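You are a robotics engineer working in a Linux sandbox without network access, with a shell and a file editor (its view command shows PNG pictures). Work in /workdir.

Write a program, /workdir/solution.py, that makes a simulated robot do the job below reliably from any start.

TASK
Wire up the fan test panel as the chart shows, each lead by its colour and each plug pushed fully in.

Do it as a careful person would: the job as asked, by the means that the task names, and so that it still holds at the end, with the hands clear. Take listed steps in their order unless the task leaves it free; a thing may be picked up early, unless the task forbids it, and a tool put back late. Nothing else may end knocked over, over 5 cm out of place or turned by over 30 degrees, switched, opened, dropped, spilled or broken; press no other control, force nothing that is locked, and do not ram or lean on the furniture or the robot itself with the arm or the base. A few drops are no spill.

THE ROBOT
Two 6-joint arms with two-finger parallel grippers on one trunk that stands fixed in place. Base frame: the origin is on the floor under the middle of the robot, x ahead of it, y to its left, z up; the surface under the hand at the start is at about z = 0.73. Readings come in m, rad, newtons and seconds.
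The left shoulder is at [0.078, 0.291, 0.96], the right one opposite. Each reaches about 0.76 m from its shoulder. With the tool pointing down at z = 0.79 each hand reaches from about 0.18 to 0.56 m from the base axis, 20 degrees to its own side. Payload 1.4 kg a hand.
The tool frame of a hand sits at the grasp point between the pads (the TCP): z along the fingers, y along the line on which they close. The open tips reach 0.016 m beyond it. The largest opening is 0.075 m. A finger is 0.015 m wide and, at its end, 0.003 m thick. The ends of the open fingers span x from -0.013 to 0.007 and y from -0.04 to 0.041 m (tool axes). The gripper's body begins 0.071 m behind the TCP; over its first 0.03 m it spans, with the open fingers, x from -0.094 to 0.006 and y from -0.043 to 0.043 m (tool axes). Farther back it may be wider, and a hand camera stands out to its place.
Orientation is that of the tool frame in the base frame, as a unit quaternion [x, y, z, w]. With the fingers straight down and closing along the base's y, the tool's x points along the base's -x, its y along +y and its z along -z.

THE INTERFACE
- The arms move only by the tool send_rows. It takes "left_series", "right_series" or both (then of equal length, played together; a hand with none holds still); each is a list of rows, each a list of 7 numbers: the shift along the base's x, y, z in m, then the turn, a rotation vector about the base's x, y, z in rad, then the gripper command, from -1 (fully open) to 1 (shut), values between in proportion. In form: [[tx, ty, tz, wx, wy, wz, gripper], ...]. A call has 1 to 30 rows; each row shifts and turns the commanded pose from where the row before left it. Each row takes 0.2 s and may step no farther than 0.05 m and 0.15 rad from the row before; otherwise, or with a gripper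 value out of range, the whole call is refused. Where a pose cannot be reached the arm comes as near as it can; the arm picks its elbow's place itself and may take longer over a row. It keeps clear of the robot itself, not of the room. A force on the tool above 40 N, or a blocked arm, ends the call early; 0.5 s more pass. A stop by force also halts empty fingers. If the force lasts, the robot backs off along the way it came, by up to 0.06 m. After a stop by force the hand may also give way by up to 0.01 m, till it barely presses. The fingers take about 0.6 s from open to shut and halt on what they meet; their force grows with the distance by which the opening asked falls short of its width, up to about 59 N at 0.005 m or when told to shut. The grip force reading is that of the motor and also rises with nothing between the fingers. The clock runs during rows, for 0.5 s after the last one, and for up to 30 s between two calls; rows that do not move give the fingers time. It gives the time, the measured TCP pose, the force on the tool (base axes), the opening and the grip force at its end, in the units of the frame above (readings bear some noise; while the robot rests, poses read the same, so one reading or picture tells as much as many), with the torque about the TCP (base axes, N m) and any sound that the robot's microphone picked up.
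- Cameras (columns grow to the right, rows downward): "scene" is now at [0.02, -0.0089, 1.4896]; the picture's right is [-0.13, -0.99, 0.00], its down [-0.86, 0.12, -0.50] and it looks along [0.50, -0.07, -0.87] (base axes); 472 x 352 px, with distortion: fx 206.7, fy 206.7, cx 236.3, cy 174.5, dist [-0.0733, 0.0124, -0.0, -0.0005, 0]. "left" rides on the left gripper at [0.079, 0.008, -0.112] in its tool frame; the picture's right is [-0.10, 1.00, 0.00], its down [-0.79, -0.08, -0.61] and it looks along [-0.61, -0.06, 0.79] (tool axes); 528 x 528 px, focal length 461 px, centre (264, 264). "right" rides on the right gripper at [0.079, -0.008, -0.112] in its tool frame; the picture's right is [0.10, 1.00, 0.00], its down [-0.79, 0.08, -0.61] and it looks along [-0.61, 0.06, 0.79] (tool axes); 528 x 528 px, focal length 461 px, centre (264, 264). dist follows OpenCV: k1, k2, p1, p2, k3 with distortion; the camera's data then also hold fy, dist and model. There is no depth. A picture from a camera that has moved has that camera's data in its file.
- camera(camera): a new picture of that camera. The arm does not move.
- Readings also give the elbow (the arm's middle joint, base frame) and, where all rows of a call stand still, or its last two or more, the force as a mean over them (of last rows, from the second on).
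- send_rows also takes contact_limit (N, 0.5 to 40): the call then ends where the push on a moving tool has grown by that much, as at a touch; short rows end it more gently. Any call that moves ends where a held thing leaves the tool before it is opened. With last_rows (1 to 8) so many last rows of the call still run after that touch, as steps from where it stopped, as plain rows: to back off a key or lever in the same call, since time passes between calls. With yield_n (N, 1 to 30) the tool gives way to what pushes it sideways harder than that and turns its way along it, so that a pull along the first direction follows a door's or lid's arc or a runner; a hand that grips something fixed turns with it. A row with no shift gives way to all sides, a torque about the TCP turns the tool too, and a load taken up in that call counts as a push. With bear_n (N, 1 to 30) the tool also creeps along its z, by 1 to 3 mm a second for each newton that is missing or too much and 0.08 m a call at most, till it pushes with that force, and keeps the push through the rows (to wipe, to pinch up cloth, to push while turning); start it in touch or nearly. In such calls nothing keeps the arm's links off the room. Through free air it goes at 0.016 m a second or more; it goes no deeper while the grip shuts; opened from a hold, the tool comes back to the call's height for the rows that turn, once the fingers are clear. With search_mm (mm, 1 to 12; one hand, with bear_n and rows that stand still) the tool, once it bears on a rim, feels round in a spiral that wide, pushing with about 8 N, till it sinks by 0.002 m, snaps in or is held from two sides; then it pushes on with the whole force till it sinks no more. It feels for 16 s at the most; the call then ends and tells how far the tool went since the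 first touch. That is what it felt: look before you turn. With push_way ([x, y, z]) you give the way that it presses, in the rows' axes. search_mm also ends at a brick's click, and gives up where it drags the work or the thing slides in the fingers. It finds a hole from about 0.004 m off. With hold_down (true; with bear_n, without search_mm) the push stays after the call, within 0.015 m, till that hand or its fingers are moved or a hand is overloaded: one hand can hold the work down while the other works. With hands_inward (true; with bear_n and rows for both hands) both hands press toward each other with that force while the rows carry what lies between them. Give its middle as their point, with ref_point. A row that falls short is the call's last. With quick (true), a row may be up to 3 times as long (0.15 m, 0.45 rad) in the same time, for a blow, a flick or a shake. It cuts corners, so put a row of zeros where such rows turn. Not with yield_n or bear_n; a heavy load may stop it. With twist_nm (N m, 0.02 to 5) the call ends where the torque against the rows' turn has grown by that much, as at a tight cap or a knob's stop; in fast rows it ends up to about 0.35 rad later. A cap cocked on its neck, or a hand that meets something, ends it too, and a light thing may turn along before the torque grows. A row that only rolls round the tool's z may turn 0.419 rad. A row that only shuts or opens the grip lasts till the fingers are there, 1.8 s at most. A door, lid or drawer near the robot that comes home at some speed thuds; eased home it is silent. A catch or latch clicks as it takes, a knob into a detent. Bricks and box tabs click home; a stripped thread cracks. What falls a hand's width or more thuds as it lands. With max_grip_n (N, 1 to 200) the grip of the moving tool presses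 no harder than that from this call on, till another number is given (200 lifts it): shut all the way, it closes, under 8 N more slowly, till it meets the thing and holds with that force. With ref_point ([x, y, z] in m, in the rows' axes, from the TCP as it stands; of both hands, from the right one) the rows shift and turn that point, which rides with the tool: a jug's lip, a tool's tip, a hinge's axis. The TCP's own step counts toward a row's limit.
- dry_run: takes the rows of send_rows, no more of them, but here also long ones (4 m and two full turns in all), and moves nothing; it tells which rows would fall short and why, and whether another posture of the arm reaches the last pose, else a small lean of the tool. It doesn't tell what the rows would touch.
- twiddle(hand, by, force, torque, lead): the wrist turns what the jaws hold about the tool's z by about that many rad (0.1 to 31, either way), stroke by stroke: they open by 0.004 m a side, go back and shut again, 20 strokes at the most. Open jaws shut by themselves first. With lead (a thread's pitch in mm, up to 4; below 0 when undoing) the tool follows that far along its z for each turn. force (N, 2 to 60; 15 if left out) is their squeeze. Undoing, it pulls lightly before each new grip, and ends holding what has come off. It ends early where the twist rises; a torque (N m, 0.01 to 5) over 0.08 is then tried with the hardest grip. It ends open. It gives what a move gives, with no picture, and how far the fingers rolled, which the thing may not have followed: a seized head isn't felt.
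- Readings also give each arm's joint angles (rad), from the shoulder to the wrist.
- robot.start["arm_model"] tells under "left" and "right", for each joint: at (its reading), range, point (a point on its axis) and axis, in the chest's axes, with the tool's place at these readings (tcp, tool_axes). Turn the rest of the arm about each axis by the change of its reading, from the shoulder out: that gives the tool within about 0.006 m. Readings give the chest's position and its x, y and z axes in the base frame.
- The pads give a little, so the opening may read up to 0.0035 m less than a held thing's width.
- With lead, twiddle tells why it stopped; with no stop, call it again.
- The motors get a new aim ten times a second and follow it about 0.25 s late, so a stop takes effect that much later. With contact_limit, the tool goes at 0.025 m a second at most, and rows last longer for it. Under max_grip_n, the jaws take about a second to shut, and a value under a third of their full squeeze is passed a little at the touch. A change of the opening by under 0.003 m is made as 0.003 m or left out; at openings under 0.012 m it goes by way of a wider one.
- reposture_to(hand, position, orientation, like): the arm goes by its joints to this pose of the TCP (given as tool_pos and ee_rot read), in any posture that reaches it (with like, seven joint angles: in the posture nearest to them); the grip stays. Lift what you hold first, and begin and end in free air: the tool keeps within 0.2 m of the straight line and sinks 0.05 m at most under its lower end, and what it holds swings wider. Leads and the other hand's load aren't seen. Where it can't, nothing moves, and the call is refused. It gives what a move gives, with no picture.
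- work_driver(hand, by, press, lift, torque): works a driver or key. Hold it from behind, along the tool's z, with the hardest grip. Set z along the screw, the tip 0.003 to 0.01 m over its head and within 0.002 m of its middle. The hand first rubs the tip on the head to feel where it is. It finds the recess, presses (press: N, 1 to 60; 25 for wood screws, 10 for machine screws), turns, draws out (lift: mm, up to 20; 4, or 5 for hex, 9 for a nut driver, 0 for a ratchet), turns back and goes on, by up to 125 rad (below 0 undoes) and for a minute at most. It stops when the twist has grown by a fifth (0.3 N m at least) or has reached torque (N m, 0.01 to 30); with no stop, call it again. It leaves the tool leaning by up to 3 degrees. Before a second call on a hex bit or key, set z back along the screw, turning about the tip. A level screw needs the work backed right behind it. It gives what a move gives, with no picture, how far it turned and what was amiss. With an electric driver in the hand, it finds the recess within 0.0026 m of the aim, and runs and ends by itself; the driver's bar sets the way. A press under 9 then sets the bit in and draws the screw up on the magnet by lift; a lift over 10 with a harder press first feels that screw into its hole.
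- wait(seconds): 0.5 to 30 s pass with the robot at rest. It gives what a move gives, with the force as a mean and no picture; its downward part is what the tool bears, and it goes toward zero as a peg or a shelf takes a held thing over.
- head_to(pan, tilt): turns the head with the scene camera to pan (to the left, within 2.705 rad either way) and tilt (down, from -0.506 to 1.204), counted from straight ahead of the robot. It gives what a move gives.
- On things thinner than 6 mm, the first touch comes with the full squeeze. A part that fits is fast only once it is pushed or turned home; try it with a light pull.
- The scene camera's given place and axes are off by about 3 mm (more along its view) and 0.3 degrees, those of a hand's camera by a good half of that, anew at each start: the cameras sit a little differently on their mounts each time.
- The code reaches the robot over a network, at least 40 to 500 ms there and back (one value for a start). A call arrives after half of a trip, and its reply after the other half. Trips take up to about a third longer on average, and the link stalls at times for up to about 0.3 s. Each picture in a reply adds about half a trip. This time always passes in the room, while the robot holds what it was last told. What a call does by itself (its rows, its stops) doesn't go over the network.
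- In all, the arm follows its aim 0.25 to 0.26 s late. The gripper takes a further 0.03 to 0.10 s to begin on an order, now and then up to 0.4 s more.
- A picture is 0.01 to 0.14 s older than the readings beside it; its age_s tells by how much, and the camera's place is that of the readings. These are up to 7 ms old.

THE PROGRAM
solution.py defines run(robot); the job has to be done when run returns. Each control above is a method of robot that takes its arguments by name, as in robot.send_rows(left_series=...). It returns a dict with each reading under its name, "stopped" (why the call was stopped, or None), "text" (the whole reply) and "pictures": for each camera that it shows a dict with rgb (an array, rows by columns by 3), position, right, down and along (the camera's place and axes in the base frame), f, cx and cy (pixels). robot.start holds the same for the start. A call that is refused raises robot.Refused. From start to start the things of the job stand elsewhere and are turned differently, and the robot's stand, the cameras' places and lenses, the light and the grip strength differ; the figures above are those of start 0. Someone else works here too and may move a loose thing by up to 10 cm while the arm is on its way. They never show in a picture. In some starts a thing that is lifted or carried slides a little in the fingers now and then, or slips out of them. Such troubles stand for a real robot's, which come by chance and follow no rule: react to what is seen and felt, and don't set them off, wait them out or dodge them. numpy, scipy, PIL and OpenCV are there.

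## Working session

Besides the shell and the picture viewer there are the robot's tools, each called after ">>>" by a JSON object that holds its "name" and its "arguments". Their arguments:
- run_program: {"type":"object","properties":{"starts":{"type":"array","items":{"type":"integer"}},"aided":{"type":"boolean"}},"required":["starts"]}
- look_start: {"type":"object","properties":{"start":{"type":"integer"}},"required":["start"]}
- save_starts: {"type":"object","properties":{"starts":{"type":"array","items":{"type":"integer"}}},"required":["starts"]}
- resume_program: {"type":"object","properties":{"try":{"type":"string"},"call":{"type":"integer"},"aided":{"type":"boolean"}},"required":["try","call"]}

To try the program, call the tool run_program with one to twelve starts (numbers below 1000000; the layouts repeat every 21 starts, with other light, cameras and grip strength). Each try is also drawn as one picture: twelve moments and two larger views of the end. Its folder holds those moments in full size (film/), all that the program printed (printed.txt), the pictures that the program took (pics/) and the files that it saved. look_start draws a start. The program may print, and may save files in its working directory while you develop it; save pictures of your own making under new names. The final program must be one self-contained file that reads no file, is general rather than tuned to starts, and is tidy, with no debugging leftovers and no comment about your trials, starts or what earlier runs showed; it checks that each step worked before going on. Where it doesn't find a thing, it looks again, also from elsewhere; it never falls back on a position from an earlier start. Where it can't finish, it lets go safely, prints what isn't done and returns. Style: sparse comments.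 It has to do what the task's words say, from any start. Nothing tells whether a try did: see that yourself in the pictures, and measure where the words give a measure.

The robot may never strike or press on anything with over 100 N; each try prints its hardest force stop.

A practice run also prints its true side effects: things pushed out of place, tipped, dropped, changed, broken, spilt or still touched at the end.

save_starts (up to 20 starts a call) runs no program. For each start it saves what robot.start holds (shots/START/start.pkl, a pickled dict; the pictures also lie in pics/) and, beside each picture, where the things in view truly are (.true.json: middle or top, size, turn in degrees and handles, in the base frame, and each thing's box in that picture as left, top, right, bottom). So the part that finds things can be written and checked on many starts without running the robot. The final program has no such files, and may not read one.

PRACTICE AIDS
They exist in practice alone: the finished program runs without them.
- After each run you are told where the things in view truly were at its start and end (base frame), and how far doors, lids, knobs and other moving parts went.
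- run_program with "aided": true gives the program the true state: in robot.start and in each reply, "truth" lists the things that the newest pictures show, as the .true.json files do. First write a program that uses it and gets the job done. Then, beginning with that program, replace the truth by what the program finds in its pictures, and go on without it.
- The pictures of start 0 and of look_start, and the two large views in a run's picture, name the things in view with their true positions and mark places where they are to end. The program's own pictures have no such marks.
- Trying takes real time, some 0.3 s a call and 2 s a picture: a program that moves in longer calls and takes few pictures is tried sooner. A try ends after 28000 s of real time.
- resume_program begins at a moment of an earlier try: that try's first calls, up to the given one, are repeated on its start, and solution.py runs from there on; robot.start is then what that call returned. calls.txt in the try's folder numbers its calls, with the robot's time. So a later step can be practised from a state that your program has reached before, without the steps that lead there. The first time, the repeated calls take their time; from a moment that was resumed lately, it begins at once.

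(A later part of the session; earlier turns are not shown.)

```bash
cd /workdir && cat src/d_arm.py; grep -E 'pull|seat|PUSH|DRAW|HOIST|SETBACK' runs/023_start12/notes.txt | cut -c1-220 | head -40
```

```text
DETOURS = (0, 0), (0.03, 0.02), (0.05, 0.05), (0, 0.08), (0.05, 0.12), (-0.04, 0.02), (-0.08, 0.02)


class Setback(Exception):
    """A step did not work; the hand lets go safely and the plug is tried anew."""


class Caught(Setback):
    """The carried lead hangs on something."""


def hand_points(p, R, width):
    """Points on the fingers, the gripper's body and its camera."""
    edge = np.linspace(FINGER, np.roll(FINGER, 1, 0), 6, endpoint=False).reshape(-1, 3) + Y * width / 2
    body = mesh((-0.094, -0.044, 0.006), (-0.043, 0, 0.043), (-0.071, -0.11)).reshape(-1, 3)
    camera = mesh((0.06, 0.1), (-0.03, 0.03), (-0.135, -0.1)).reshape(-1, 3)
    return p + np.r_[edge, edge * [1, -1, 1], body, camera] @ R.T


def clearance(pose, width, boxes):
    points, boxes = hand_points(*pose, width)[:, None], np.array(boxes)
    outside = np.maximum(boxes[:, 0] - points, points - boxes[:, 1])
    return float((np.linalg.norm(np.maximum(outside, 0), axis=2) + np.minimum(outside.max(2), 0)).min())


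def between(a, b, count):
    spin = rotvec(b[1] @ a[1].T)
    return [(a[0] + t * (b[0] - a[0]), turn(t * spin) @ a[1]) for t in np.linspace(0, 1, count + 1)[1:]]


class Arm:
    """One arm, steered by where its tool truly is in the panel's frame.

    aim is what the joints are told, q what they read, push the part of the aim that makes force.
    """

    def __init__(self, robot, side, chain, calibration):
        self.robot, self.side, self.chain, self.calibration = robot, side, chain, calibration
        self.sign = 1 if side == 'left' else -1
        self.mount = np.array(MOUNT[side][0]), turn(MOUNT[side][1])
        self.play, self.swing = 0.0, chain.at[0]
        self.read(robot.start)
        self.aim, self.push, self.grip = self.q, np.zeros(6), GAP
        self.held = self.grasped = None
        self.parked = False

    def read(self, reply):
        q = np.array(reply[self.side + '_joint angles'])[JOINTS]
        tcp, _, jac, _ = self.chain.forward(q)
        error = np.array(reply[self.side + '_tool_pos']) - tcp
        self.q = q + jac[:3].T @ np.linalg.solve(jac[:3] @ jac[:3].T + 0.02 * np.eye(3), error)
        self.width = reply[self.side + '_gripper_width']
        self.force = np.array(reply[self.side + '_force'])
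        self.play, self.swing = self.play_at(self.q), self.q[0]

    def play_at(self, q):
        return float(np.clip(self.play - (q[0] - self.swing) / PLAY, -1, 1))

    @property
    def lag(self):
        return self.aim - self.push - self.q

    def stiction(self, q):
        return np.maximum(STICTION, 0.0016 * abs(self.chain.load(q)))

    @property
    def slack(self):
        return np.array([self.play, np.clip(self.lag[1] / STICTION[1], -1, 1)])

    @property
    def pose(self):
        return self.calibration.pose(self.side, self.q, self.slack)

    def solve(self, p, R, margin=0.05):
        """Joint readings for a true pose; None if it is out of reach."""
        out = self.calibration.to_base(p, R)[0] - self.chain.points[0]
        seed = np.array([-np.arctan2(out[1], out[0]), 0.6, 1.3, 0.3, 1.57, 0.0])
        q = self.calibration.joints(self.side, p, R, seed, np.zeros(2))
        if q is None or (q < self.chain.range[:, 0] + margin).any() or (q > self.chain.range[:, 1] - margin).any():
            return None
        tcp, tool = self.chain.forward(q)[:2]
        camera = tcp + tool @ CAMERA_BACK
        over_stand = camera[2] > 0.93 and norm((camera - self.chain.points[0])[:2]) > 0.125 + margin / 10
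        return q if q[2] > 0.2 + 2 * margin and (over_stand or camera[0] > STAND_X + margin / 10) else None

    def lead(self, p, R, before):
        """Readings and the aim that bring the tool to rest at a pose, leading each joint by its stiction."""
        q = self.solve(p, R, margin=0.0)
        if q is not None:
            way = np.tanh((q - before) / 0.004)
            q = self.calibration.joints(self.side, p, R, q, np.array([self.play_at(q), way[1]]))
        if q is None:
            raise Setback('a pose is out of reach')
        return q, q + self.stiction(q) * way

    def rows_to(self, aim, grip=None, step=0.045):
        (p0, R0), (p1, R1) = self.chain.forward(self.aim)[:2], self.chain.forward(aim)[:2]
        shift, spin = p1 - p0, rotvec(R1 @ R0.T)
        count = int(np.ceil(max(1, norm(shift) / step, norm(spin) / 0.14)))
        self.aim, self.grip, self.parked = aim, self.grip if grip is None else grip, False
        return [[*(shift / count).tolist(), *(spin / count).tolist(), 1 - 2 * self.grip / GAP] for _ in range(count)]

    def still(self, count):
        return [[0.0] * 6 + [1 - 2 * self.grip / GAP] for _ in range(count)]

    def rows(self, *poses, grip=None, step=0.045):
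        aims, q = [], self.q
        for pose in poses:
            self.play, self.swing = self.play_at(q), q[0]
            q, aim = self.lead(*pose, q)
            aims.append(aim)
        self.push = np.zeros(6)
        return [row for aim in aims for row in self.rows_to(aim, grip, step)]

    def resync(self):
        """After a stop or a shortfall the aim is unknown, so it is set to where the arm is."""
        self.aim, self.push = self.q, np.zeros(6)
        p, R = self.chain.forward(self.q)[:2]
        try:
            self.read(self.robot.reposture_to(hand=self.side, position=p.tolist(), like=np.insert(self.q, 2, 0).tolist(),
                                              orientation=Rotation.from_matrix(R).as_quat().tolist()))
        except self.robot.Refused:
            pass

    def take_in(self, reply):
        """Gives what went wrong in a call, if anything."""
        self.read(reply)
        trouble = reply['stopped'] or ('the arm fell short' if 'out of reach' in reply['text'] else None)
        if trouble:
            note('TROUBLE', trouble, [line for line in reply['text'].split('\n') if 'out of reach' in line])
            self.resync()
        return trouble

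    def send(self, rows):
        """Gives what went wrong, if anything, and what was heard."""
        heard = ''
        for k in range(0, len(rows), 30):
            reply = self.robot.send_rows(**{self.side + '_series': rows[k:k + 30]})
            heard += str(reply.get('heard', ''))
            trouble = self.take_in(reply)
            if trouble:
                break
        note('     ', self.side, 'at', self.pose[0] * 1000, 'lag', self.lag * 1000, 'F', self.force, 'w', self.width * 1000, heard)
        return trouble, heard

    def move(self, *poses, grip=None, step=0.045, settle=0):
        trouble, _ = self.send(self.rows(*poses, grip=grip, step=step) + self.still(settle))
        if trouble:
            raise Setback(trouble)

    def reach(self, *poses, step=0.045):
        """Like move, but makes up for what the soft joints leave over at the last pose."""
        self.move(*poses, step=step)
        for _ in range(2):
            note('reached', (self.pose[0] - poses[-1][0]) * 1000)
            if norm(self.pose[0] - poses[-1][0]) > 0.003:
                self.move(poses[-1])

    def haul(self, *poses, film=None):
        """Like move, but in stages, and back to where it began if the lead in the hand comes taut."""
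        way, done = [self.pose], 1
        for pose in poses:
            way += between(way[-1], pose, 1 + int(norm(pose[0] - way[-1][0]) / 0.1))
        for k in range(1, len(way)):
            if k == len(way) - 1 or norm(way[k + 1][0] - way[done - 1][0]) > 0.1:
                self.move(*way[done:k + 1], step=0.03)
                done = k + 1
                film and film()  # dev
                if abs(self.lag[3:5]).max() > 0.09:
                    self.move(*way[k - 1::-1], step=0.03)
                    raise Caught('the lead is caught')

    def reaches(self, *poses, margin=0.08):
        return all(self.solve(*pose, margin=margin) is not None for pose in poses)

    def set_grip(self, grip):
        self.grip = grip
        self.send(self.still(1))

    def ways(self, start, goal):
        """Ways to the goal: straight, by raised or drawn-back corners, and at last along the joints' own arcs."""
        shoulder = self.calibration.to_panel(self.chain.points[0], np.eye(3))[0]
        for curved, inward, (back, up) in itertools.product((False, True), (0, 0.05), DETOURS):
            ends = [(p + [-back, inward * np.sign(shoulder[1] - p[1]), up], R) if up else (p, R) for p, R in (start, goal)]
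            if not curved:
                yield ends * bool(up) + [goal]
            elif self.reaches(*ends, margin=0.0):
                arc = np.linspace(*(self.solve(*end, margin=0.0) for end in ends), 6)
                yield [self.calibration.pose(self.side, q, np.zeros(2)) for q in arc] + [goal]

    def route(self, goal, boxes, start=None):
        """Poses that lead to the goal and keep the hand off the boxes."""
        start, width = start or self.pose, max(self.width, self.grip)
        least = min(0.012, clearance(start, width, boxes), clearance(goal, width, boxes)) - 0.002
        for poses in self.ways(start, goal):
            path = [pose for a, b in zip([start] + poses, poses) for pose in between(a, b, 2 + int(norm(a[0] - b[0]) / 0.02))]
            if all(clearance(pose, width, boxes) > least for pose in path) and self.reaches(*poses, *path[2::3], margin=0.0):
                return poses
        raise Setback('no free way for the hand')

    @property
    def tip(self):
        """Where the held plug's pin ends."""
        p, R = self.pose
        return p + R @ self.held.tip

    def tip_jacobian(self):
        _, R, jac, _ = self.chain.forward(self.q)
        return turn(-Z * self.calibration.x[3]) @ (jac[:3] + np.cross(jac[3:].T, R @ self.held.tip).T)

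    def loaded(self, base, ahead, aside=0.0, up=0.0):
        """Rows that make the pin bear with this force, by winding up the soft joints from the base."""
        self.push = np.array([ahead, aside, up]) @ self.tip_jacobian() / STIFFNESS
        return self.rows_to(base + self.push)

    def press(self, force):
        if self.send(self.loaded(self.aim - self.push, force) + self.still(1))[0]:
            raise Setback('stopped in front of the socket')

    def nudge(self, changes):
        """Turns single joints a little, allowing for their stiction."""
        aim, stiction = self.aim.copy(), self.stiction(self.q)
        for j, change in changes.items():
            way = np.sign(change)
            aim[j] = self.q[j] + self.push[j] + change + way * max(0.7 * stiction[j], way * self.lag[j])
        if self.send(self.rows_to(aim))[0]:
            raise Setback('stopped in front of the socket')

    def steer(self, goal):
        """In free air, aims the pin so that a press, which bends the wrist, takes it to the goal."""
        joints, tolerance = [4, 1], np.array([0.0006, 0.002])
        for _ in range(4):
            jac, tip = self.tip_jacobian(), self.tip
            bend = jac[:, 3:5] @ jac[0, 3:5]
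            slope = bend[1:] / bend[0]
            error = (goal - tip)[1:] + slope * tip[0]
            note('steer', (tip - goal) * 1000, 'error', error * 1000)
            if (abs(error) < tolerance).all():
                return
            changes = np.linalg.solve(jac[1:, joints] - np.outer(slope, jac[0, joints]), error)
            self.nudge({j: change for j, change, off in zip(joints, changes, abs(error) >= tolerance) if off})

    def slide(self, height):
        """Draws the touching pin up or down the face till it is at that height or sinks in."""
        start = self.tip
        way = np.sign(height - start[2])
        for _ in range(6):
            note('slide', self.tip[0] * 1000, (self.tip[2] - height) * 1000)
            if way * (height - self.tip[2]) < 0.001 or self.tip[0] > start[0] + 0.0015:
                return
            self.nudge({1: way * 0.002 / self.tip_jacobian()[2, 1]})

    def shoot(self):
        picture = self.robot.camera(camera=self.side)['pictures'][self.side]
        read = View(picture)
        R = Rotation.from_matrix(read.R @ turn(MOUNT[self.side][1]).T).as_matrix()
        q = self.chain.inverse(read.p - R @ MOUNT[self.side][0], R, self.q)
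        self.q = self.q if q is None else q
        return picture, self.width, self.q, self.slack

    def look(self, lettering, shot=None):
        """A view from the hand; the panel in it corrects the calibration."""
        picture, width, q, slack = shot or self.shoot()
        prior = self.calibration.expect(self.side, q, slack)
        p, R = self.calibration.pose(self.side, q, slack)
        view = View(picture, p + R @ self.mount[0], R @ self.mount[1])
        view.tool = p, R
        view.mask_fingers(width)
        result = register(view, prior, lettering)
        if result:
            self.calibration.update(*result)
        note(self.side, 'look', result and np.r_[result[0][:3] * 1000, np.degrees(result[0][3:])], 'at', view.tool[0] * 1000)
        return view
DRAW yellow -62.000
pull 6 tip [11.07 -1.06 -1.46]
pull 10 tip [ 9.34 -1.02 -2.33]
pull 14 tip [ 7.21 -0.71 -3.62]
pull 18 tip [13.57 -1.7   1.01]
pull 22 tip [13.31 -2.33  1.61]
pull 26 tip [-114.67   10.24  -42.14]
HOIST yellow [-100.   255.     6.5]
seat 23 tip [11.42 -0.83 -0.75] snap
SETBACK the grip reads 13.3 mm
seat 23 tip [12.86 -0.82  0.36] snap
```

```bash
cd /workdir && sed -i 's/_CAP = 850/_CAP = 1100/' harness.py && cat harness.py && cat build.py && python3 build.py && python3 undefined.py; wc -l solution.py
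```

```text
import pickle as _pickle, traceback as _tb
_notes, _run, _CAP = [], run, 850
def note(*a):
    _notes.append(' '.join(np.array2string(np.asarray(x), precision=2, suppress_small=True, max_line_width=200) if isinstance(x, np.ndarray) else '%.3f' % x if isinstance(x, float) else str(x) for x in a))
_shown, _count = [], [0]
def show(view, *plugs, tag=''):
    _shown.append(dict(n=_count[0], id=view.id, p=view.p, R=view.R, tool=view.tool, width=getattr(view, 'width', None), reg=view.registered, tag=tag,
                       plugs=[(p.colour, p.shoulder, p.way, p.score) for p in plugs if p is not None]))
_init, _mask = View.__init__, View.mask_fingers
def _tagged(self, picture, *a):
    _init(self, picture, *a); self.id = picture.get('id')
def _masked(self, width):
    _mask(self, width); self.width = width
View.__init__, View.mask_fingers = _tagged, _masked
class _Recorder:
    def __init__(s, robot): s.robot, s.start, s.Refused, s.log = robot, robot.start, robot.Refused, []
    def __getattr__(s, name):
        def call(**k):
            if len(s.log) >= _CAP: raise RuntimeError('cap')
            try: r = getattr(s.robot, name)(**k)
            except s.Refused as e:
                s.log.append((name, k, str(e))); note('#%d %s REFUSED %s' % (len(s.log), name, e)); raise
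            _count[0] = len(s.log) + 1
            for c, p in r.get('pictures', {}).items(): p['id'] = (_count[0], c)
            s.log.append((name, k, {**r, 'pictures': {c: {a: b for a, b in p.items() if a != 'rgb'} for c, p in r.get('pictures', {}).items()}}))
            note('   #%d %s t=%s %s' % (len(s.log), name, r.get('time'), r.get('stopped') or ''))
            return r
        return call
def run(robot):
    rec = _Recorder(robot)
    try: _run(rec)
    except Exception: print(_tb.format_exc()); note(_tb.format_exc())
    _pickle.dump((robot.start, rec.log), open('log.pkl', 'wb'))
    _pickle.dump(_shown, open('shown.pkl', 'wb'))
    open('notes.txt', 'w').write('\n'.join(_notes) + '\n')
import sys,glob,re
def source(extra=()):
    return '\n\n'.join(open(f).read().strip('\n')+'\n' for f in sorted(glob.glob('/workdir/src/*.py'))+list(extra))
if __name__=='__main__':
    if sys.argv[1:]==['final']:
        s=''.join(l for l in source().splitlines(True) if not re.match(r'\s*(note|show)\(',l) and not l.rstrip().endswith('# dev'))
    else:
        s=source(sys.argv[1:])+open('/workdir/harness.py').read()
    compile(s,'solution.py','exec'); open('/workdir/solution.py','w').write(s); print(len(s.splitlines()),'lines')
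1981 lines
undefined set()
unknown attrs set()
unused {'__getattr__'}
1981 solution.py
```

```bash
cd /workdir && sed -i 's/run, 850/run, 1100/' harness.py && python3 build.py && grep -n "_CAP = " solution.py; df -h /workdir | tail -1; du -sh runs
```

```text
1981 lines
1948:_notes, _run, _CAP = [], run, 1100
/dev/vda        252G  4.9G   77G   6% /
3.3G	runs
```

>>> {"name": "run_program", "arguments": {"starts": [21,22,23,28,29,32,33,35,37,38,39,40], "aided": false}}

```text
start 21: the program ran to its end; ended at 780 s after 549 calls; force stops 5, the hardest at 40 N; side effects: none; picture: runs/024_start21/film.png
truly, at the start (base frame, m): yellow test lead middle [0.463, 0.369, 0.733]; yellow test plug middle [0.562, 0.457, 0.736], turned -59.0 degrees; yellow test plug middle [0.597, 0.399, 0.736], turned -59.0 degrees; red test lead middle [0.346, 0.304, 0.734]; red test plug middle [0.471, 0.32, 0.738], turned 105.0 degrees; red test plug middle [0.464, 0.263, 0.736], turned 65.0 degrees; green test lead middle [0.36, 0.2, 0.733]; green test plug middle [0.493, 0.172, 0.736], turned -112.0 degrees; green test plug middle [0.467, 0.123, 0.736], turned -112.0 degrees; black test lead middle [0.347, 0.0, 0.733]; black test plug middle [0.476, 0.041, 0.736], turned -87.0 degrees; black test plug middle [0.479, -0.027, 0.736], turned -87.0 degrees; white test lead middle [0.299, -0.183, 0.734]; white test plug middle [0.421, -0.092, 0.736], turned -62.0 degrees; white test plug middle [0.408, -0.162, 0.737], turned -56.0 degrees; blue test lead middle [0.265, -0.274, 0.734]
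truly, at the end (base frame, m): yellow test lead middle [0.46, 0.061, 0.764]; yellow test plug middle [0.536, 0.115, 0.772], turned -90.0 degrees; yellow test plug middle [0.536, -0.074, 0.772], turned 88.0 degrees; red test lead middle [0.483, 0.178, 0.777]; red test plug middle [0.536, 0.305, 0.772], turned 90.0 degrees; red test plug middle [0.536, 0.195, 0.772], turned 90.0 degrees; green test lead middle [0.459, -0.009, 0.764]; green test plug middle [0.536, 0.075, 0.772], turned -90.0 degrees; green test plug middle [0.536, -0.115, 0.772], turned -91.0 degrees; black test lead middle [0.425, -0.266, 0.754]; black test plug middle [0.536, -0.195, 0.772], turned -89.0 degrees; black test plug middle [0.536, -0.305, 0.772], turned -90.0 degrees; white test lead middle [0.481, 0.078, 0.749]; white test plug middle [0.535, 0.155, 0.772], turned -90.0 degrees; white test plug middle [0.536, -0.035, 0.772], turned -90.0 degrees; blue test lead middle [0.458, 0.157, 0.755]
All leads are wired.

start 22: the program ran to its end; ended at 855 s after 534 calls; force stops 0; side effects: none; picture: runs/024_start22/film.png
truly, at the start (base frame, m): yellow test lead middle [0.35, 0.335, 0.733]; yellow test plug middle [0.465, 0.404, 0.736], turned -73.0 degrees; yellow test plug middle [0.484, 0.339, 0.736], turned -73.0 degrees; red test lead middle [0.303, 0.226, 0.733]; red test plug middle [0.433, 0.264, 0.736], turned -88.0 degrees; red test plug middle [0.435, 0.196, 0.736], turned -88.0 degrees; green test lead middle [0.32, 0.12, 0.733]; green test plug middle [0.449, 0.16, 0.736], turned -87.0 degrees; green test plug middle [0.452, 0.092, 0.736], turned -87.0 degrees; black test lead middle [0.263, -0.152, 0.735]; black test plug middle [0.388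, -0.104, 0.736], turned -82.0 degrees; black test plug middle [0.397, -0.171, 0.737], turned -83.0 degrees; white test lead middle [0.284, -0.173, 0.735]; white test plug middle [0.416, -0.138, 0.736], turned -89.0 degrees; white test plug middle [0.413, -0.207, 0.737], turned -92.0 degrees; blue test lead middle [0.304, -0.221, 0.734]
truly, at the end (base frame, m): yellow test lead middle [0.364, -0.029, 0.751]; yellow test plug middle [0.486, 0.065, 0.772], turned -90.0 degrees; yellow test plug middle [0.486, -0.125, 0.772], turned -90.0 degrees; red test lead middle [0.359, 0.201, 0.749]; red test plug middle [0.486, 0.255, 0.772], turned -90.0 degrees; red test plug middle [0.486, 0.145, 0.772], turned -90.0 degrees; green test lead middle [0.393, -0.08, 0.753]; green test plug middle [0.486, 0.025, 0.772], turned -89.0 degrees; green test plug middle [0.486, -0.165, 0.772], turned 83.0 degrees; black test lead middle [0.414, -0.223, 0.757]; black test plug middle [0.486, -0.245, 0.772], turned -91.0 degrees; black test plug middle [0.486, -0.355, 0.772], turned -91.0 degrees; white test lead middle [0.382, -0.022, 0.751]; white test plug middle [0.486, 0.105, 0.772], turned -90.0 degrees; white test plug middle [0.486, -0.085, 0.772], turned -89.0 degrees; blue test lead middle [0.375, 0.085, 0.753]
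All leads are wired.

start 23: the program ran to its end; ended at 799 s after 538 calls; force stops 2, the hardest at 40 N; side effects: none; picture: runs/024_start23/film.png
truly, at the start (base frame, m): yellow test lead middle [0.346, 0.46, 0.733]; yellow test plug middle [0.48, 0.452, 0.736], turned -108.0 degrees; yellow test plug middle [0.46, 0.387, 0.736], turned -108.0 degrees; red test lead middle [0.316, 0.264, 0.733]; red test plug middle [0.449, 0.288, 0.736], turned -94.0 degrees; red test plug middle [0.444, 0.22, 0.736], turned -94.0 degrees; green test lead middle [0.266, 0.125, 0.734]; green test plug middle [0.401, 0.137, 0.736], turned -100.0 degrees; green test plug middle [0.39, 0.07, 0.736], turned -102.0 degrees; black test lead middle [0.347, 0.082, 0.733]; black test plug middle [0.482, 0.069, 0.736], turned -110.0 degrees; black test plug middle [0.458, 0.006, 0.736], turned -110.0 degrees; white test lead middle [0.35, -0.074, 0.733]; white test plug middle [0.479, -0.033, 0.736], turned -87.0 degrees; white test plug middle [0.482, -0.101, 0.736], turned -87.0 degrees; blue test lead middle [0.3, -0.278, 0.733]
truly, at the end (base frame, m): yellow test lead middle [0.435, 0.013, 0.762]; yellow test plug middle [0.536, 0.115, 0.772], turned -89.0 degrees; yellow test plug middle [0.536, -0.075, 0.772], turned 90.0 degrees; red test lead middle [0.409, 0.252, 0.751]; red test plug middle [0.536, 0.305, 0.772], turned -90.0 degrees; red test plug middle [0.536, 0.195, 0.772], turned -90.0 degrees; green test lead middle [0.44, -0.048, 0.755]; green test plug middle [0.536, -0.115, 0.772], turned -98.0 degrees; green test plug middle [0.536, 0.075, 0.772], turned -90.0 degrees; black test lead middle [0.454, -0.187, 0.755]; black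 test plug middle [0.536, -0.195, 0.772], turned -89.0 degrees; black test plug middle [0.536, -0.305, 0.772], turned 91.0 degrees; white test lead middle [0.415, 0.058, 0.747]; white test plug middle [0.536, 0.155, 0.772], turned -90.0 degrees; white test plug middle [0.536, -0.035, 0.772], turned -90.0 degrees; blue test lead middle [0.461, 0.143, 0.767]
All leads are wired.

start 28: the program ran to its end; ended at 1768 s after 1100 calls; force stops 3, the hardest at 40 N; side effects: ft white lead b is still touched; ft white lead is still touched; picture: runs/024_start28/film.png
truly, at the start (base frame, m): yellow test lead middle [0.313, 0.553, 0.733]; yellow test plug middle [0.447, 0.562, 0.736], turned -100.0 degrees; yellow test plug middle [0.435, 0.496, 0.736], turned -100.0 degrees; red test lead middle [0.262, 0.395, 0.733]; red test plug middle [0.394, 0.432, 0.736], turned -86.0 degrees; red test plug middle [0.391, 0.375, 0.736], turned -86.0 degrees; green test lead middle [0.354, 0.33, 0.733]; green test plug middle [0.483, 0.29, 0.736], turned -121.0 degrees; green test plug middle [0.447, 0.232, 0.736], turned -122.0 degrees; black test lead middle [0.333, 0.068, 0.733]; black test plug middle [0.466, 0.093, 0.736], turned -94.0 degrees; black test plug middle [0.461, 0.025, 0.736], turned -94.0 degrees; white test lead middle [0.336, 0.027, 0.734]; white test plug middle [0.466, 0.062, 0.736], turned -90.0 degrees; white test plug middle [0.466, -0.006, 0.736], turned -90.0 degrees; blue test lead middle [0.305, -0.073, 0.733]
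truly, at the end (base frame, m): yellow test lead middle [0.436, 0.146, 0.768]; yellow test plug middle [0.536, 0.265, 0.772], turned -89.0 degrees; yellow test plug middle [0.536, 0.075, 0.772], turned 89.0 degrees; red test lead middle [0.409, 0.397, 0.75]; red test plug middle [0.536, 0.345, 0.772], turned -90.0 degrees; green test lead middle [0.429, 0.101, 0.79]; green test plug middle [0.536, 0.225, 0.772], turned -90.0 degrees; green test plug middle [0.536, 0.035, 0.772], turned -90.0 degrees; black test lead middle [0.467, -0.018, 0.789]; black test plug middle [0.536, -0.045, 0.772], turned -90.0 degrees; black test plug middle [0.536, -0.154, 0.772], turned -91.0 degrees; white test lead middle [0.42, 0.214, 0.76]; white test plug middle [0.444, 0.075, 0.789], turned -81.0 degrees; white test plug middle [0.459, 0.297, 0.772], turned 52.0 degrees; blue test lead middle [0.489, 0.309, 0.765]; blue test plug middle [0.536, 0.156, 0.772], turned -91.0 degrees
Traceback (most recent call last):
  File "solution.py", line 1977, in run
    try: _run(rec)
         ~~~~^^^^^
  File "solution.py", line 1940, in run
    job.work()
    ~~~~~~~~^^
  File "solution.py", line 1928, in work
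    self.wire(colour)
    ~~~~~~~~~^^^^^^^^
  File "solution.py", line 1866, in wire
    self.attempt(self.advance, colour)
    ~~~~~~~~~~~~^^^^^^^^^^^^^^^^^^^^^^
  File "solution.py", line 1897, in attempt
    self.recover()
    ~~~~~~~~~~~~^^
  File "solution.py", line 1885, in recover
    self.let_go(arm)
    ~~~~~~~~~~~^^^^^
  File "solution.py", line 1686, in let_go
    return arm.move(*poses, step=0.025)
           ~~~~~~~~^^^^^^^^^^^^^^^^^^^^
  File "solution.py", line 1047, in move
    trouble, _ = self.send(self.rows(*poses, grip=grip, step=step) + self.still(settle))
                 ~~~~~~~~~^^^^^^^^^^^^^^^^^^^^^^^^^^^^^^^^^^^^^^^^^^^^^^^^^^^^^^^^^^^^^^
  File "solution.py", line 1038, in send
    reply = self.robot.send_rows(**{self.side + '_series': rows[k:k + 30]})
  File "solution.py", line 1965, in call
    if len(s.log) >= _CAP: raise RuntimeError('cap')
                           ^^^^^^^^^^^^^^^^^^^^^^^^^
RuntimeError: cap

start 29: the program ran to its end; ended at 870 s after 587 calls; force stops 5, the hardest at 40 N; side effects: none; picture: runs/024_start29/film.png
truly, at the start (base frame, m): yellow test lead middle [0.33, 0.394, 0.734]; yellow test plug middle [0.439, 0.475, 0.736], turned -67.0 degrees; yellow test plug middle [0.462, 0.415, 0.736], turned -67.0 degrees; red test lead middle [0.321, 0.335, 0.734]; red test plug middle [0.455, 0.316, 0.736], turned -109.0 degrees; red test plug middle [0.428, 0.255, 0.736], turned -114.0 degrees; green test lead middle [0.247, 0.116, 0.733]; green test plug middle [0.382, 0.114, 0.736], turned -106.0 degrees; green test plug middle [0.363, 0.048, 0.737], turned -106.0 degrees; black test lead middle [0.358, 0.039, 0.733]; black test plug middle [0.472, 0.111, 0.736], turned -72.0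 degrees; black test plug middle [0.493, 0.046, 0.736], turned -72.0 degrees; white test lead middle [0.356, -0.097, 0.733]; white test plug middle [0.479, -0.042, 0.736], turned -80.0 degrees; white test plug middle [0.49, -0.109, 0.736], turned -80.0 degrees; blue test lead middle [0.286, -0.253, 0.733]
truly, at the end (base frame, m): yellow test lead middle [0.446, 0.089, 0.761]; yellow test plug middle [0.536, 0.165, 0.772], turned -90.0 degrees; yellow test plug middle [0.536, -0.025, 0.772], turned 89.0 degrees; red test lead middle [0.452, 0.229, 0.755]; red test plug middle [0.536, 0.355, 0.772], turned -90.0 degrees; red test plug middle [0.536, 0.245, 0.772], turned -90.0 degrees; green test lead middle [0.416, 0.016, 0.753]; green test plug middle [0.536, 0.125, 0.772], turned -90.0 degrees; green test plug middle [0.536, -0.065, 0.772], turned -90.0 degrees; black test lead middle [0.46, -0.135, 0.752]; black test plug middle [0.536, -0.145, 0.772], turned -90.0 degrees; black test plug middle [0.536, -0.255, 0.772], turned -90.0 degrees; white test lead middle [0.457, 0.103, 0.753]; white test plug middle [0.536, 0.205, 0.772], turned -89.0 degrees; white test plug middle [0.536, 0.015, 0.772], turned -91.0 degrees; blue test lead middle [0.451, 0.193, 0.763]
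All leads are wired.

start 32: the program ran to its end; ended at 732 s after 507 calls; force stops 4, the hardest at 40 N; side effects: none; picture: runs/024_start32/film.png
truly, at the start (base frame, m): yellow test lead middle [0.329, 0.505, 0.734]; yellow test plug middle [0.433, 0.591, 0.736], turned -65.0 degrees; yellow test plug middle [0.461, 0.529, 0.736], turned -69.0 degrees; red test lead middle [0.292, 0.405, 0.734]; red test plug middle [0.422, 0.425, 0.736], turned -98.0 degrees; red test plug middle [0.421, 0.357, 0.736], turned -95.0 degrees; green test lead middle [0.261, 0.164, 0.733]; green test plug middle [0.378, 0.23, 0.736], turned -75.0 degrees; green test plug middle [0.396, 0.164, 0.736], turned -75.0 degrees; black test lead middle [0.364, 0.163, 0.733]; black test plug middle [0.475, 0.24, 0.736], turned -70.0 degrees; black test plug middle [0.498, 0.176, 0.736], turned -70.0 degrees; white test lead middle [0.296, 0.027, 0.733]; white test plug middle [0.419, 0.084, 0.736], turned -80.0 degrees; white test plug middle [0.431, 0.017, 0.736], turned -80.0 degrees; blue test lead middle [0.278, -0.074, 0.733]
truly, at the end (base frame, m): yellow test lead middle [0.449, 0.188, 0.759]; yellow test plug middle [0.536, 0.265, 0.772], turned -90.0 degrees; yellow test plug middle [0.536, 0.075, 0.772], turned 89.0 degrees; red test lead middle [0.46, 0.326, 0.759]; red test plug middle [0.536, 0.454, 0.772], turned -89.0 degrees; red test plug middle [0.536, 0.345, 0.772], turned -90.0 degrees; green test lead middle [0.455, 0.089, 0.754]; green test plug middle [0.536, 0.035, 0.772], turned -91.0 degrees; green test plug middle [0.536, 0.225, 0.772], turned -89.0 degrees; black test lead middle [0.447, -0.055, 0.752]; black test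 plug middle [0.536, -0.045, 0.772], turned -90.0 degrees; black test plug middle [0.536, -0.155, 0.772], turned -91.0 degrees; white test lead middle [0.474, 0.247, 0.753]; white test plug middle [0.536, 0.305, 0.772], turned -90.0 degrees; white test plug middle [0.536, 0.115, 0.772], turned -91.0 degrees; blue test lead middle [0.456, 0.294, 0.766]
All leads are wired.

start 33: the program ran to its end; ended at 699 s after 508 calls; force stops 3, the hardest at 40 N; side effects: none; picture: runs/024_start33/film.png
truly, at the start (base frame, m): yellow test lead middle [0.318, 0.306, 0.733]; yellow test plug middle [0.403, 0.366, 0.736], turned -93.0 degrees; yellow test plug middle [0.481, 0.293, 0.736], turned -83.0 degrees; red test lead middle [0.336, 0.292, 0.734]; red test plug middle [0.466, 0.328, 0.736], turned -90.0 degrees; red test plug middle [0.467, 0.26, 0.736], turned -90.0 degrees; green test lead middle [0.272, 0.165, 0.733]; green test plug middle [0.407, 0.174, 0.736], turned -101.0 degrees; green test plug middle [0.394, 0.111, 0.736], turned -97.0 degrees; black test lead middle [0.352, 0.051, 0.733]; black test plug middle [0.473, 0.111, 0.736], turned -75.0 degrees; black test plug middle [0.486, 0.045, 0.736], turned -78.0 degrees; white test lead middle [0.339, -0.113, 0.733]; white test plug middle [0.448, -0.032, 0.736], turned -75.0 degrees; white test plug middle [0.47, -0.097, 0.736], turned -63.0 degrees; blue test lead middle [0.269, -0.136, 0.734]
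truly, at the end (base frame, m): yellow test lead middle [0.496, 0.013, 0.77]; yellow test plug middle [0.536, 0.165, 0.772], turned -89.0 degrees; yellow test plug middle [0.536, -0.025, 0.772], turned -90.0 degrees; red test lead middle [0.409, 0.298, 0.751]; red test plug middle [0.536, 0.355, 0.772], turned -90.0 degrees; red test plug middle [0.536, 0.245, 0.772], turned -90.0 degrees; green test lead middle [0.418, 0.049, 0.75]; green test plug middle [0.536, 0.125, 0.772], turned -90.0 degrees; green test plug middle [0.536, -0.065, 0.772], turned -91.0 degrees; black test lead middle [0.421, -0.204, 0.757]; black test plug middle [0.536, -0.145, 0.772], turned -90.0 degrees; black test plug middle [0.536, -0.255, 0.772], turned 91.0 degrees; white test lead middle [0.418, 0.089, 0.75]; white test plug middle [0.536, 0.205, 0.772], turned -89.0 degrees; white test plug middle [0.536, 0.015, 0.772], turned -90.0 degrees; blue test lead middle [0.469, 0.189, 0.761]
All leads are wired.

start 35: the program ran to its end; ended at 911 s after 577 calls; force stops 5, the hardest at 45 N; side effects: none; picture: runs/024_start35/film.png
truly, at the start (base frame, m): yellow test lead middle [0.397, 0.452, 0.733]; yellow test plug middle [0.509, 0.527, 0.736], turned -71.0 degrees; yellow test plug middle [0.532, 0.463, 0.736], turned -71.0 degrees; red test lead middle [0.352, 0.296, 0.733]; red test plug middle [0.446, 0.393, 0.736], turned -59.0 degrees; red test plug middle [0.481, 0.334, 0.736], turned -59.0 degrees; green test lead middle [0.294, 0.239, 0.734]; green test plug middle [0.425, 0.273, 0.736], turned -90.0 degrees; green test plug middle [0.424, 0.205, 0.736], turned -90.0 degrees; black test lead middle [0.329, 0.017, 0.733]; black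 test plug middle [0.418, 0.12, 0.736], turned -55.0 degrees; black test plug middle [0.455, 0.062, 0.736], turned -56.0 degrees; white test lead middle [0.286, -0.054, 0.735]; white test plug middle [0.412, 0.005, 0.737], turned -71.0 degrees; white test plug middle [0.415, -0.061, 0.737], turned -75.0 degrees; blue test lead middle [0.363, -0.131, 0.733]
truly, at the end (base frame, m): yellow test lead middle [0.434, 0.117, 0.758]; yellow test plug middle [0.536, 0.215, 0.772], turned -89.0 degrees; yellow test plug middle [0.536, 0.025, 0.772], turned 89.0 degrees; red test lead middle [0.409, 0.353, 0.751]; red test plug middle [0.536, 0.405, 0.772], turned -90.0 degrees; red test plug middle [0.536, 0.295, 0.772], turned -90.0 degrees; green test lead middle [0.414, 0.081, 0.75]; green test plug middle [0.536, 0.175, 0.772], turned -90.0 degrees; green test plug middle [0.536, -0.015, 0.772], turned -90.0 degrees; black test lead middle [0.433, -0.115, 0.757]; black test plug middle [0.536, -0.095, 0.772], turned -90.0 degrees; black test plug middle [0.536, -0.205, 0.772], turned -89.0 degrees; white test lead middle [0.439, 0.164, 0.753]; white test plug middle [0.536, 0.065, 0.772], turned -90.0 degrees; white test plug middle [0.536, 0.255, 0.772], turned -90.0 degrees; blue test lead middle [0.438, 0.229, 0.77]
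All leads are wired.

start 37: the program ran to its end; ended at 656 s after 489 calls; force stops 2, the hardest at 40 N; side effects: none; picture: runs/024_start37/film.png
truly, at the start (base frame, m): yellow test lead middle [0.261, 0.645, 0.733]; yellow test plug middle [0.386, 0.594, 0.736], turned -127.0 degrees; yellow test plug middle [0.345, 0.54, 0.736], turned -127.0 degrees; red test lead middle [0.259, 0.484, 0.733]; red test plug middle [0.39, 0.452, 0.736], turned -118.0 degrees; red test plug middle [0.358, 0.392, 0.736], turned -118.0 degrees; green test lead middle [0.31, 0.311, 0.733]; green test plug middle [0.436, 0.356, 0.736], turned -85.0 degrees; green test plug middle [0.443, 0.288, 0.736], turned -85.0 degrees; black test lead middle [0.323, 0.219, 0.733]; black test plug middle [0.457, 0.235, 0.736], turned -98.0 degrees; black test plug middle [0.447, 0.167, 0.736], turned -98.0 degrees; white test lead middle [0.314, 0.076, 0.734]; white test plug middle [0.454, 0.098, 0.736], turned -94.0 degrees; white test plug middle [0.433, 0.034, 0.736], turned -94.0 degrees; blue test lead middle [0.293, -0.006, 0.734]
truly, at the end (base frame, m): yellow test lead middle [0.44, 0.227, 0.759]; yellow test plug middle [0.536, 0.315, 0.772], turned -90.0 degrees; yellow test plug middle [0.536, 0.125, 0.772], turned 89.0 degrees; red test lead middle [0.409, 0.447, 0.75]; red test plug middle [0.536, 0.505, 0.772], turned -90.0 degrees; red test plug middle [0.536, 0.395, 0.772], turned -90.0 degrees; green test lead middle [0.419, 0.198, 0.754]; green test plug middle [0.536, 0.275, 0.772], turned -90.0 degrees; green test plug middle [0.536, 0.086, 0.772], turned -91.0 degrees; black test lead middle [0.423, -0.036, 0.757]; black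 test plug middle [0.536, 0.005, 0.772], turned -90.0 degrees; black test plug middle [0.536, -0.105, 0.772], turned 90.0 degrees; white test lead middle [0.465, 0.291, 0.751]; white test plug middle [0.536, 0.355, 0.772], turned -90.0 degrees; white test plug middle [0.536, 0.165, 0.772], turned -91.0 degrees; blue test lead middle [0.468, 0.34, 0.765]
All leads are wired.

start 38: the program ran to its end; ended at 1012 s after 544 calls; force stops 0; side effects: none; picture: runs/024_start38/film.png
truly, at the start (base frame, m): yellow test lead middle [0.417, 0.486, 0.733]; yellow test plug middle [0.552, 0.488, 0.736], turned -104.0 degrees; yellow test plug middle [0.536, 0.422, 0.736], turned -104.0 degrees; red test lead middle [0.3, 0.238, 0.734]; red test plug middle [0.408, 0.315, 0.736], turned -71.0 degrees; red test plug middle [0.436, 0.253, 0.736], turned -70.0 degrees; green test lead middle [0.286, 0.187, 0.734]; green test plug middle [0.422, 0.199, 0.737], turned -99.0 degrees; green test plug middle [0.408, 0.133, 0.737], turned -98.0 degrees; black test lead middle [0.32, 0.103, 0.734]; black test plug middle [0.453, 0.083, 0.736], turned -114.0 degrees; black test plug middle [0.426, 0.021, 0.736], turned -114.0 degrees; white test lead middle [0.34, -0.11, 0.734]; white test plug middle [0.455, -0.04, 0.736], turned -73.0 degrees; white test plug middle [0.474, -0.105, 0.736], turned -77.0 degrees; blue test lead middle [0.327, -0.186, 0.734]
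truly, at the end (base frame, m): yellow test lead middle [0.43, 0.069, 0.759]; yellow test plug middle [0.536, 0.165, 0.772], turned -90.0 degrees; yellow test plug middle [0.536, -0.025, 0.772], turned 65.0 degrees; red test lead middle [0.519, 0.272, 0.767]; red test plug middle [0.536, 0.355, 0.772], turned 90.0 degrees; red test plug middle [0.536, 0.245, 0.772], turned 90.0 degrees; green test lead middle [0.424, 0.004, 0.751]; green test plug middle [0.536, 0.125, 0.772], turned -89.0 degrees; green test plug middle [0.536, -0.065, 0.772], turned -90.0 degrees; black test lead middle [0.441, -0.16, 0.75]; black test plug middle [0.536, -0.145, 0.772], turned -90.0 degrees; black test plug middle [0.536, -0.255, 0.772], turned -91.0 degrees; white test lead middle [0.422, 0.125, 0.748]; white test plug middle [0.536, 0.205, 0.772], turned -90.0 degrees; white test plug middle [0.536, 0.015, 0.772], turned -90.0 degrees; blue test lead middle [0.501, 0.209, 0.765]
All leads are wired.

start 39: the program ran to its end; ended at 832 s after 566 calls; force stops 4, the hardest at 40 N; side effects: none; picture: runs/024_start39/film.png
truly, at the start (base frame, m): yellow test lead middle [0.36, 0.55, 0.733]; yellow test plug middle [0.479, 0.487, 0.736], turned -104.0 degrees; red test lead middle [0.239, 0.316, 0.732]; red test plug middle [0.369, 0.352, 0.736], turned -89.0 degrees; red test plug middle [0.37, 0.284, 0.736], turned -89.0 degrees; green test lead middle [0.358, 0.297, 0.733]; green test plug middle [0.492, 0.318, 0.736], turned -100.0 degrees; green test plug middle [0.48, 0.251, 0.736], turned -100.0 degrees; black test lead middle [0.321, 0.179, 0.733]; black test plug middle [0.454, 0.158, 0.736], turned -113.0 degrees; black test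 plug middle [0.427, 0.096, 0.736], turned -113.0 degrees; white test lead middle [0.32, -0.063, 0.734]; white test plug middle [0.45, 0.015, 0.736], turned -69.0 degrees; white test plug middle [0.436, -0.06, 0.736], turned -64.0 degrees; blue test lead middle [0.262, -0.156, 0.733]; blue test plug middle [0.382, -0.118, 0.737], turned -93.0 degrees
truly, at the end (base frame, m): yellow test lead middle [0.434, 0.133, 0.76]; yellow test plug middle [0.536, 0.215, 0.772], turned -90.0 degrees; yellow test plug middle [0.536, 0.025, 0.772], turned 89.0 degrees; red test lead middle [0.409, 0.348, 0.749]; red test plug middle [0.536, 0.405, 0.772], turned -90.0 degrees; red test plug middle [0.536, 0.295, 0.772], turned -90.0 degrees; green test lead middle [0.454, 0.067, 0.763]; green test plug middle [0.536, 0.175, 0.772], turned -90.0 degrees; green test plug middle [0.536, -0.015, 0.772], turned -90.0 degrees; black test lead middle [0.42, -0.154, 0.757]; black test plug middle [0.536, -0.095, 0.772], turned -89.0 degrees; black test plug middle [0.536, -0.205, 0.772], turned 89.0 degrees; white test lead middle [0.475, 0.161, 0.752]; white test plug middle [0.536, 0.255, 0.772], turned -90.0 degrees; white test plug middle [0.536, 0.065, 0.772], turned -91.0 degrees; blue test lead middle [0.428, 0.234, 0.758]
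All leads are wired.

start 40: the program ran to its end; ended at 1652 s after 1100 calls; force stops 2, the hardest at 40 N; side effects: ft orange lead a is still touched; picture: runs/024_start40/film.png
truly, at the start (base frame, m): yellow test lead middle [0.269, 0.593, 0.733]; yellow test plug middle [0.387, 0.528, 0.736], turned -104.0 degrees; red test lead middle [0.316, 0.444, 0.733]; red test plug middle [0.447, 0.473, 0.736], turned -92.0 degrees; red test plug middle [0.445, 0.405, 0.736], turned -92.0 degrees; green test lead middle [0.302, 0.349, 0.733]; green test plug middle [0.437, 0.343, 0.736], turned -107.0 degrees; green test plug middle [0.417, 0.278, 0.736], turned -107.0 degrees; black test lead middle [0.294, 0.171, 0.733]; black test plug middle [0.423, 0.213, 0.736], turned -87.0 degrees; black test plug middle [0.426, 0.145, 0.736], turned -87.0 degrees; white test lead middle [0.288, 0.051, 0.733]; white test plug middle [0.412, 0.106, 0.736], turned -81.0 degrees; white test plug middle [0.423, 0.038, 0.736], turned -81.0 degrees; blue test lead middle [0.37, -0.064, 0.733]; blue test plug middle [0.499, -0.026, 0.736], turned -88.0 degrees
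truly, at the end (base frame, m): yellow test lead middle [0.44, 0.205, 0.758]; yellow test plug middle [0.536, 0.125, 0.772], turned 90.0 degrees; green test lead middle [0.415, 0.175, 0.749]; green test plug middle [0.536, 0.085, 0.772], turned -90.0 degrees; black test lead middle [0.439, 0.117, 0.761]; black test plug middle [0.536, 0.005, 0.772], turned -91.0 degrees; black test plug middle [0.44, 0.066, 0.741], turned -167.0 degrees; white test plug middle [0.536, 0.165, 0.772], turned -90.0 degrees; blue test lead middle [0.452, 0.312, 0.761]; orange test lead middle [0.336, -0.042, 0.742]; orange test plug middle [0.48, 0.042, 0.775], turned -90.0 degrees; orange test plug middle [0.408, -0.203, 0.736], turned -135.0 degrees; wiring chart middle [0.793, 0.275, 0.94], turned -98.0 degrees
Traceback (most recent call last):
  File "solution.py", line 1977, in run
    try: _run(rec)
         ~~~~^^^^^
  File "solution.py", line 1940, in run
    job.work()
    ~~~~~~~~^^
  File "solution.py", line 1928, in work
    self.wire(colour)
    ~~~~~~~~~^^^^^^^^
  File "solution.py", line 1866, in wire
    self.attempt(self.advance, colour)
    ~~~~~~~~~~~~^^^^^^^^^^^^^^^^^^^^^^
  File "solution.py", line 1890, in attempt
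    return step(*arguments)
  File "solution.py", line 1852, in advance
    self.insert(hold.arm, k)
    ~~~~~~~~~~~^^^^^^^^^^^^^
  File "solution.py", line 1751, in insert
    snapped = self.enter(arm, k) or self.seat(arm, k)
              ~~~~~~~~~~^^^^^^^^
  File "solution.py", line 1730, in enter
    arm.move(*self.approach(arm, k)[1:])
    ~~~~~~~~^^^^^^^^^^^^^^^^^^^^^^^^^^^^
  File "solution.py", line 1047, in move
    trouble, _ = self.send(self.rows(*poses, grip=grip, step=step) + self.still(settle))
                 ~~~~~~~~~^^^^^^^^^^^^^^^^^^^^^^^^^^^^^^^^^^^^^^^^^^^^^^^^^^^^^^^^^^^^^^
  File "solution.py", line 1038, in send
    reply = self.robot.send_rows(**{self.side + '_series': rows[k:k + 30]})
  File "solution.py", line 1965, in call
    if len(s.log) >= _CAP: raise RuntimeError('cap')
                           ^^^^^^^^^^^^^^^^^^^^^^^^^
RuntimeError: cap
```

```bash
cd /workdir && cat summ.py sm.sh && N=260 sh sm.sh 024_start28 | cut -c1-200
```

```text
import sys,re
def summ(n,limit=10**9):
    out=[];call=0
    for l in open(f'runs/{n}/notes.txt'):
        m=re.match(r'\s+#(\d+) ',l)
        if m: call=int(m[1])
        w=l.split()
        if not w: continue
        nums=lambda: [round(float(v)) for v in l.split('[')[1].split(']')[0].split()[:2]]
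        if w[0]=='ORDER': out.append(' '.join(re.findall(r"'(\w+)'",l))+' ::')
        elif w[0]=='PLAN': out.append('\n  #%d %s%s%s'%(call,w[1],nums(),'C' if 'by cord' in l else ''))
        elif w[0]=='ASIDE': out.append('aside%s%s'%('C' if 'by cord' in l else '',nums()))
        elif w[0]=='HOIST': out.append('hoist%s'%nums())
        elif w[0]=='MOVE': out.append('move%s%s'%('C' if 'by cord' in l else '',nums()))
        elif w[0]=='SETBACK': out.append('!'+' '.join(w[1:])[:48])
        elif w[0]=='RESULT': out.append('=>'+w[1]+('' if w[2]=='True' else '(no snap)'))
        elif w[0]=='test': out.append('t')
        elif w[0]=='seat': out.append('s')
        elif w[0]=='SLID': out.append('slid')
        elif w[0]=='PUSH': out.append('\n  #%d again %s %s'%(call,w[2],w[3]))
        elif w[0]=='Traceback': out.append('CRASH')
    lines=' '.join(out).split('\n')
    return lines
if __name__=='__main__':
    for n in sys.argv[2:]:
        L=summ(n); print(n,L[0],'|'.join(l.strip() for l in L[1:int(sys.argv[1])]),len(L))
python3 summ.py ${N:-60} "$@" 2>&1 | sed -e 's/the plug is not where it was seen/notseen/g; s/no hand gets at the plug/nohand/g; s/the grip on the cord reads/cordgrip/g; s/the grip reads/grip/g; s/, /,/g; s/stopped in row [0-9]* (\([lr]\)[^|]*force[^|!]*/FORCE\1/g'
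024_start28 black white green red yellow blue orange ::  #15 black[-71,-58] t s =>RUN|#37 black[-75,-122] t s =>B|#64 white[-76,-108] t s =>1|#90 white[-17,-89] !grip 0.0 mm|#102 white[-11,-75] move[-
```

```bash
cd /workdir && N=260 sh sm.sh 024_start28 | tr '|' '\n' | cut -c1-160 | paste -sd'|' | fold -w 4000; echo; N=260 sh sm.sh 024_start40
```

```text
024_start28 black white green red yellow blue orange ::  #15 black[-71,-58] t s =>RUN|#37 black[-75,-122] t s =>B|#64 white[-76,-108] t s =>1|#90 white[-17,-89] !grip 0.0 mm|#102 white[-11,-75] move[-110,-60]|#116 white[-108,-26]C !cordgrip 0.0 mm|#128 white[-48,-47]C !cordgrip 0.0 mm|#140 white[-38,-89]C moveC[-110,-20]|#157 white[-99,-47] !notseen slid hoist[-100,275] t t t t t t !the pin did not find the socket|#256 white[-117,191] !the plug sits badly in the fingers|#271 white[-143,179]C !the cord is not where it was seen|#279 white[-149,182] t s s s =>LOW|#312 white[-155,-105] move[-150,20] !the lead is caught|#329 white[-141,-103]C moveC[-150,20] !the lead is caught|#349 white[-158,-121]C moveC[-130,40] !the lead is caught|#368 white[-141,-112] !notseen|#374 white[-143,-113] !grip 1.1 mm|#390 green[-91,75] t s =>HIGH|#418 green[-62,124] t s =>3|#446 red[-144,223] t s =>IN|#468 red[-139,303] t =>L|#497 yellow[-89,410] t s =>2|#521 yellow[-96,337] t s =>MID|#554 blue[-100,-258] hoist[-100,125] t s =>COM|#608 blue[-143,-72] slid t s =>N|#634 orange[11,-395] t =>AUX|#663 orange[-23,-454] t s =>A|#708 white[-144,-123]C moveC[-130,100] !the lead is caught !no loose white plug was found|#761 white[-137,-114] !notseen|#767 white[-137,-114]C moveC[-130,100] !the lead is caught hoist[-100,105] !the plug sits badly in the fingers|#829 white[-48,-77]C moveC[-150,80] !the lead is caught|#846 white[-115,-101]C hoist[-100,105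] move[-150,-120]|#888 white[-165,-123]C moveC[-150,40]|#904 white[-119,-78]C !notseen|#914 white[-90,-69] !the lead is caught|#927 white[-162,-100] hoist[-100,155] !the lead is caught|#959 white[-79,-134]C moveC[-70,-40]|#976 white[-175,-32] !notseen|#984 white[-174,-31]C !the cord is not where it was seen|#1007 white[-174,-32] !notseen|#1015 white[-175,-33]C !the plug sits badly in the fingers|#1034 white[-198,-15]C slid hoist[-100,155] t t s =>1(no snap) !the plug did not go in CRASH 43

024_start40 black white green red yellow blue orange ::  #30 black[-114,13] t =>RUN|#61 black[-106,-47] slid !the pin cannot be aimed|#100 black[-106,-327] !the plug sits badly in the fingers|#128 black[-93,-342]C !the cord is not where it was seen|#136 black[-91,-341] !the pin cannot be aimed|#173 black[-92,-343] !the pin cannot be aimed|#212 black[-101,-346]C !the cord is not where it was seen hoist[-100,-135] t t t t t t =>RUN|#349 black[-121,-92]C moveC[-90,-260]|#368 black[-89,-262] !the pin cannot be aimed|#404 black[-115,-335]C !cordgrip 0.0 mm|#418 black[-113,-331] !the pin cannot be aimed|#465 black[-111,-333]C !the cord is not where it was seen|#475 black[-107,-334] !the pin cannot be aimed hoist[-100,-115] t s s s =>RUN|#578 black[-130,-102] slid !the pin cannot be aimed|#621 white[-105,-156] t s =>LOW|#641 white[-118,-112] t s =>1|#666 green[-120,74] t s =>HIGH|#687 green[-100,140]C moveC[-90,60]|#704 green[-76,65] slid slid t !the plug has turned in the fingers|#734 green[-32,73]C moveC[-130,80]|#750 green[-146,93] t s =>3|#776 red[-91,205] t s =>IN|#797 red[-89,273] t s s s =>L|#823 yellow[-132,393] t s =>2|#847 yellow[-148,328] t s s s =>MID|#886 blue[-34,-294]C moveC[-70,-160]|#905 blue[-65,-174] hoist[-100,-75] t s =>COM !the arm fell short|#957 blue[-78,-194]C moveC[-90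,160]|#975 blue[-182,116] t s =>N|#1003 orange[-131,-359] !the pin cannot be aimed|#1049 orange[-84,-155]C !the cord is not where it was seen|#1058 orange[-84,-167] slid !the plug has turned in the fingers|#1076 orange[-87,-154]C moveC[-130,-220]|#1092 orange[-131,-214] CRASH 35
```

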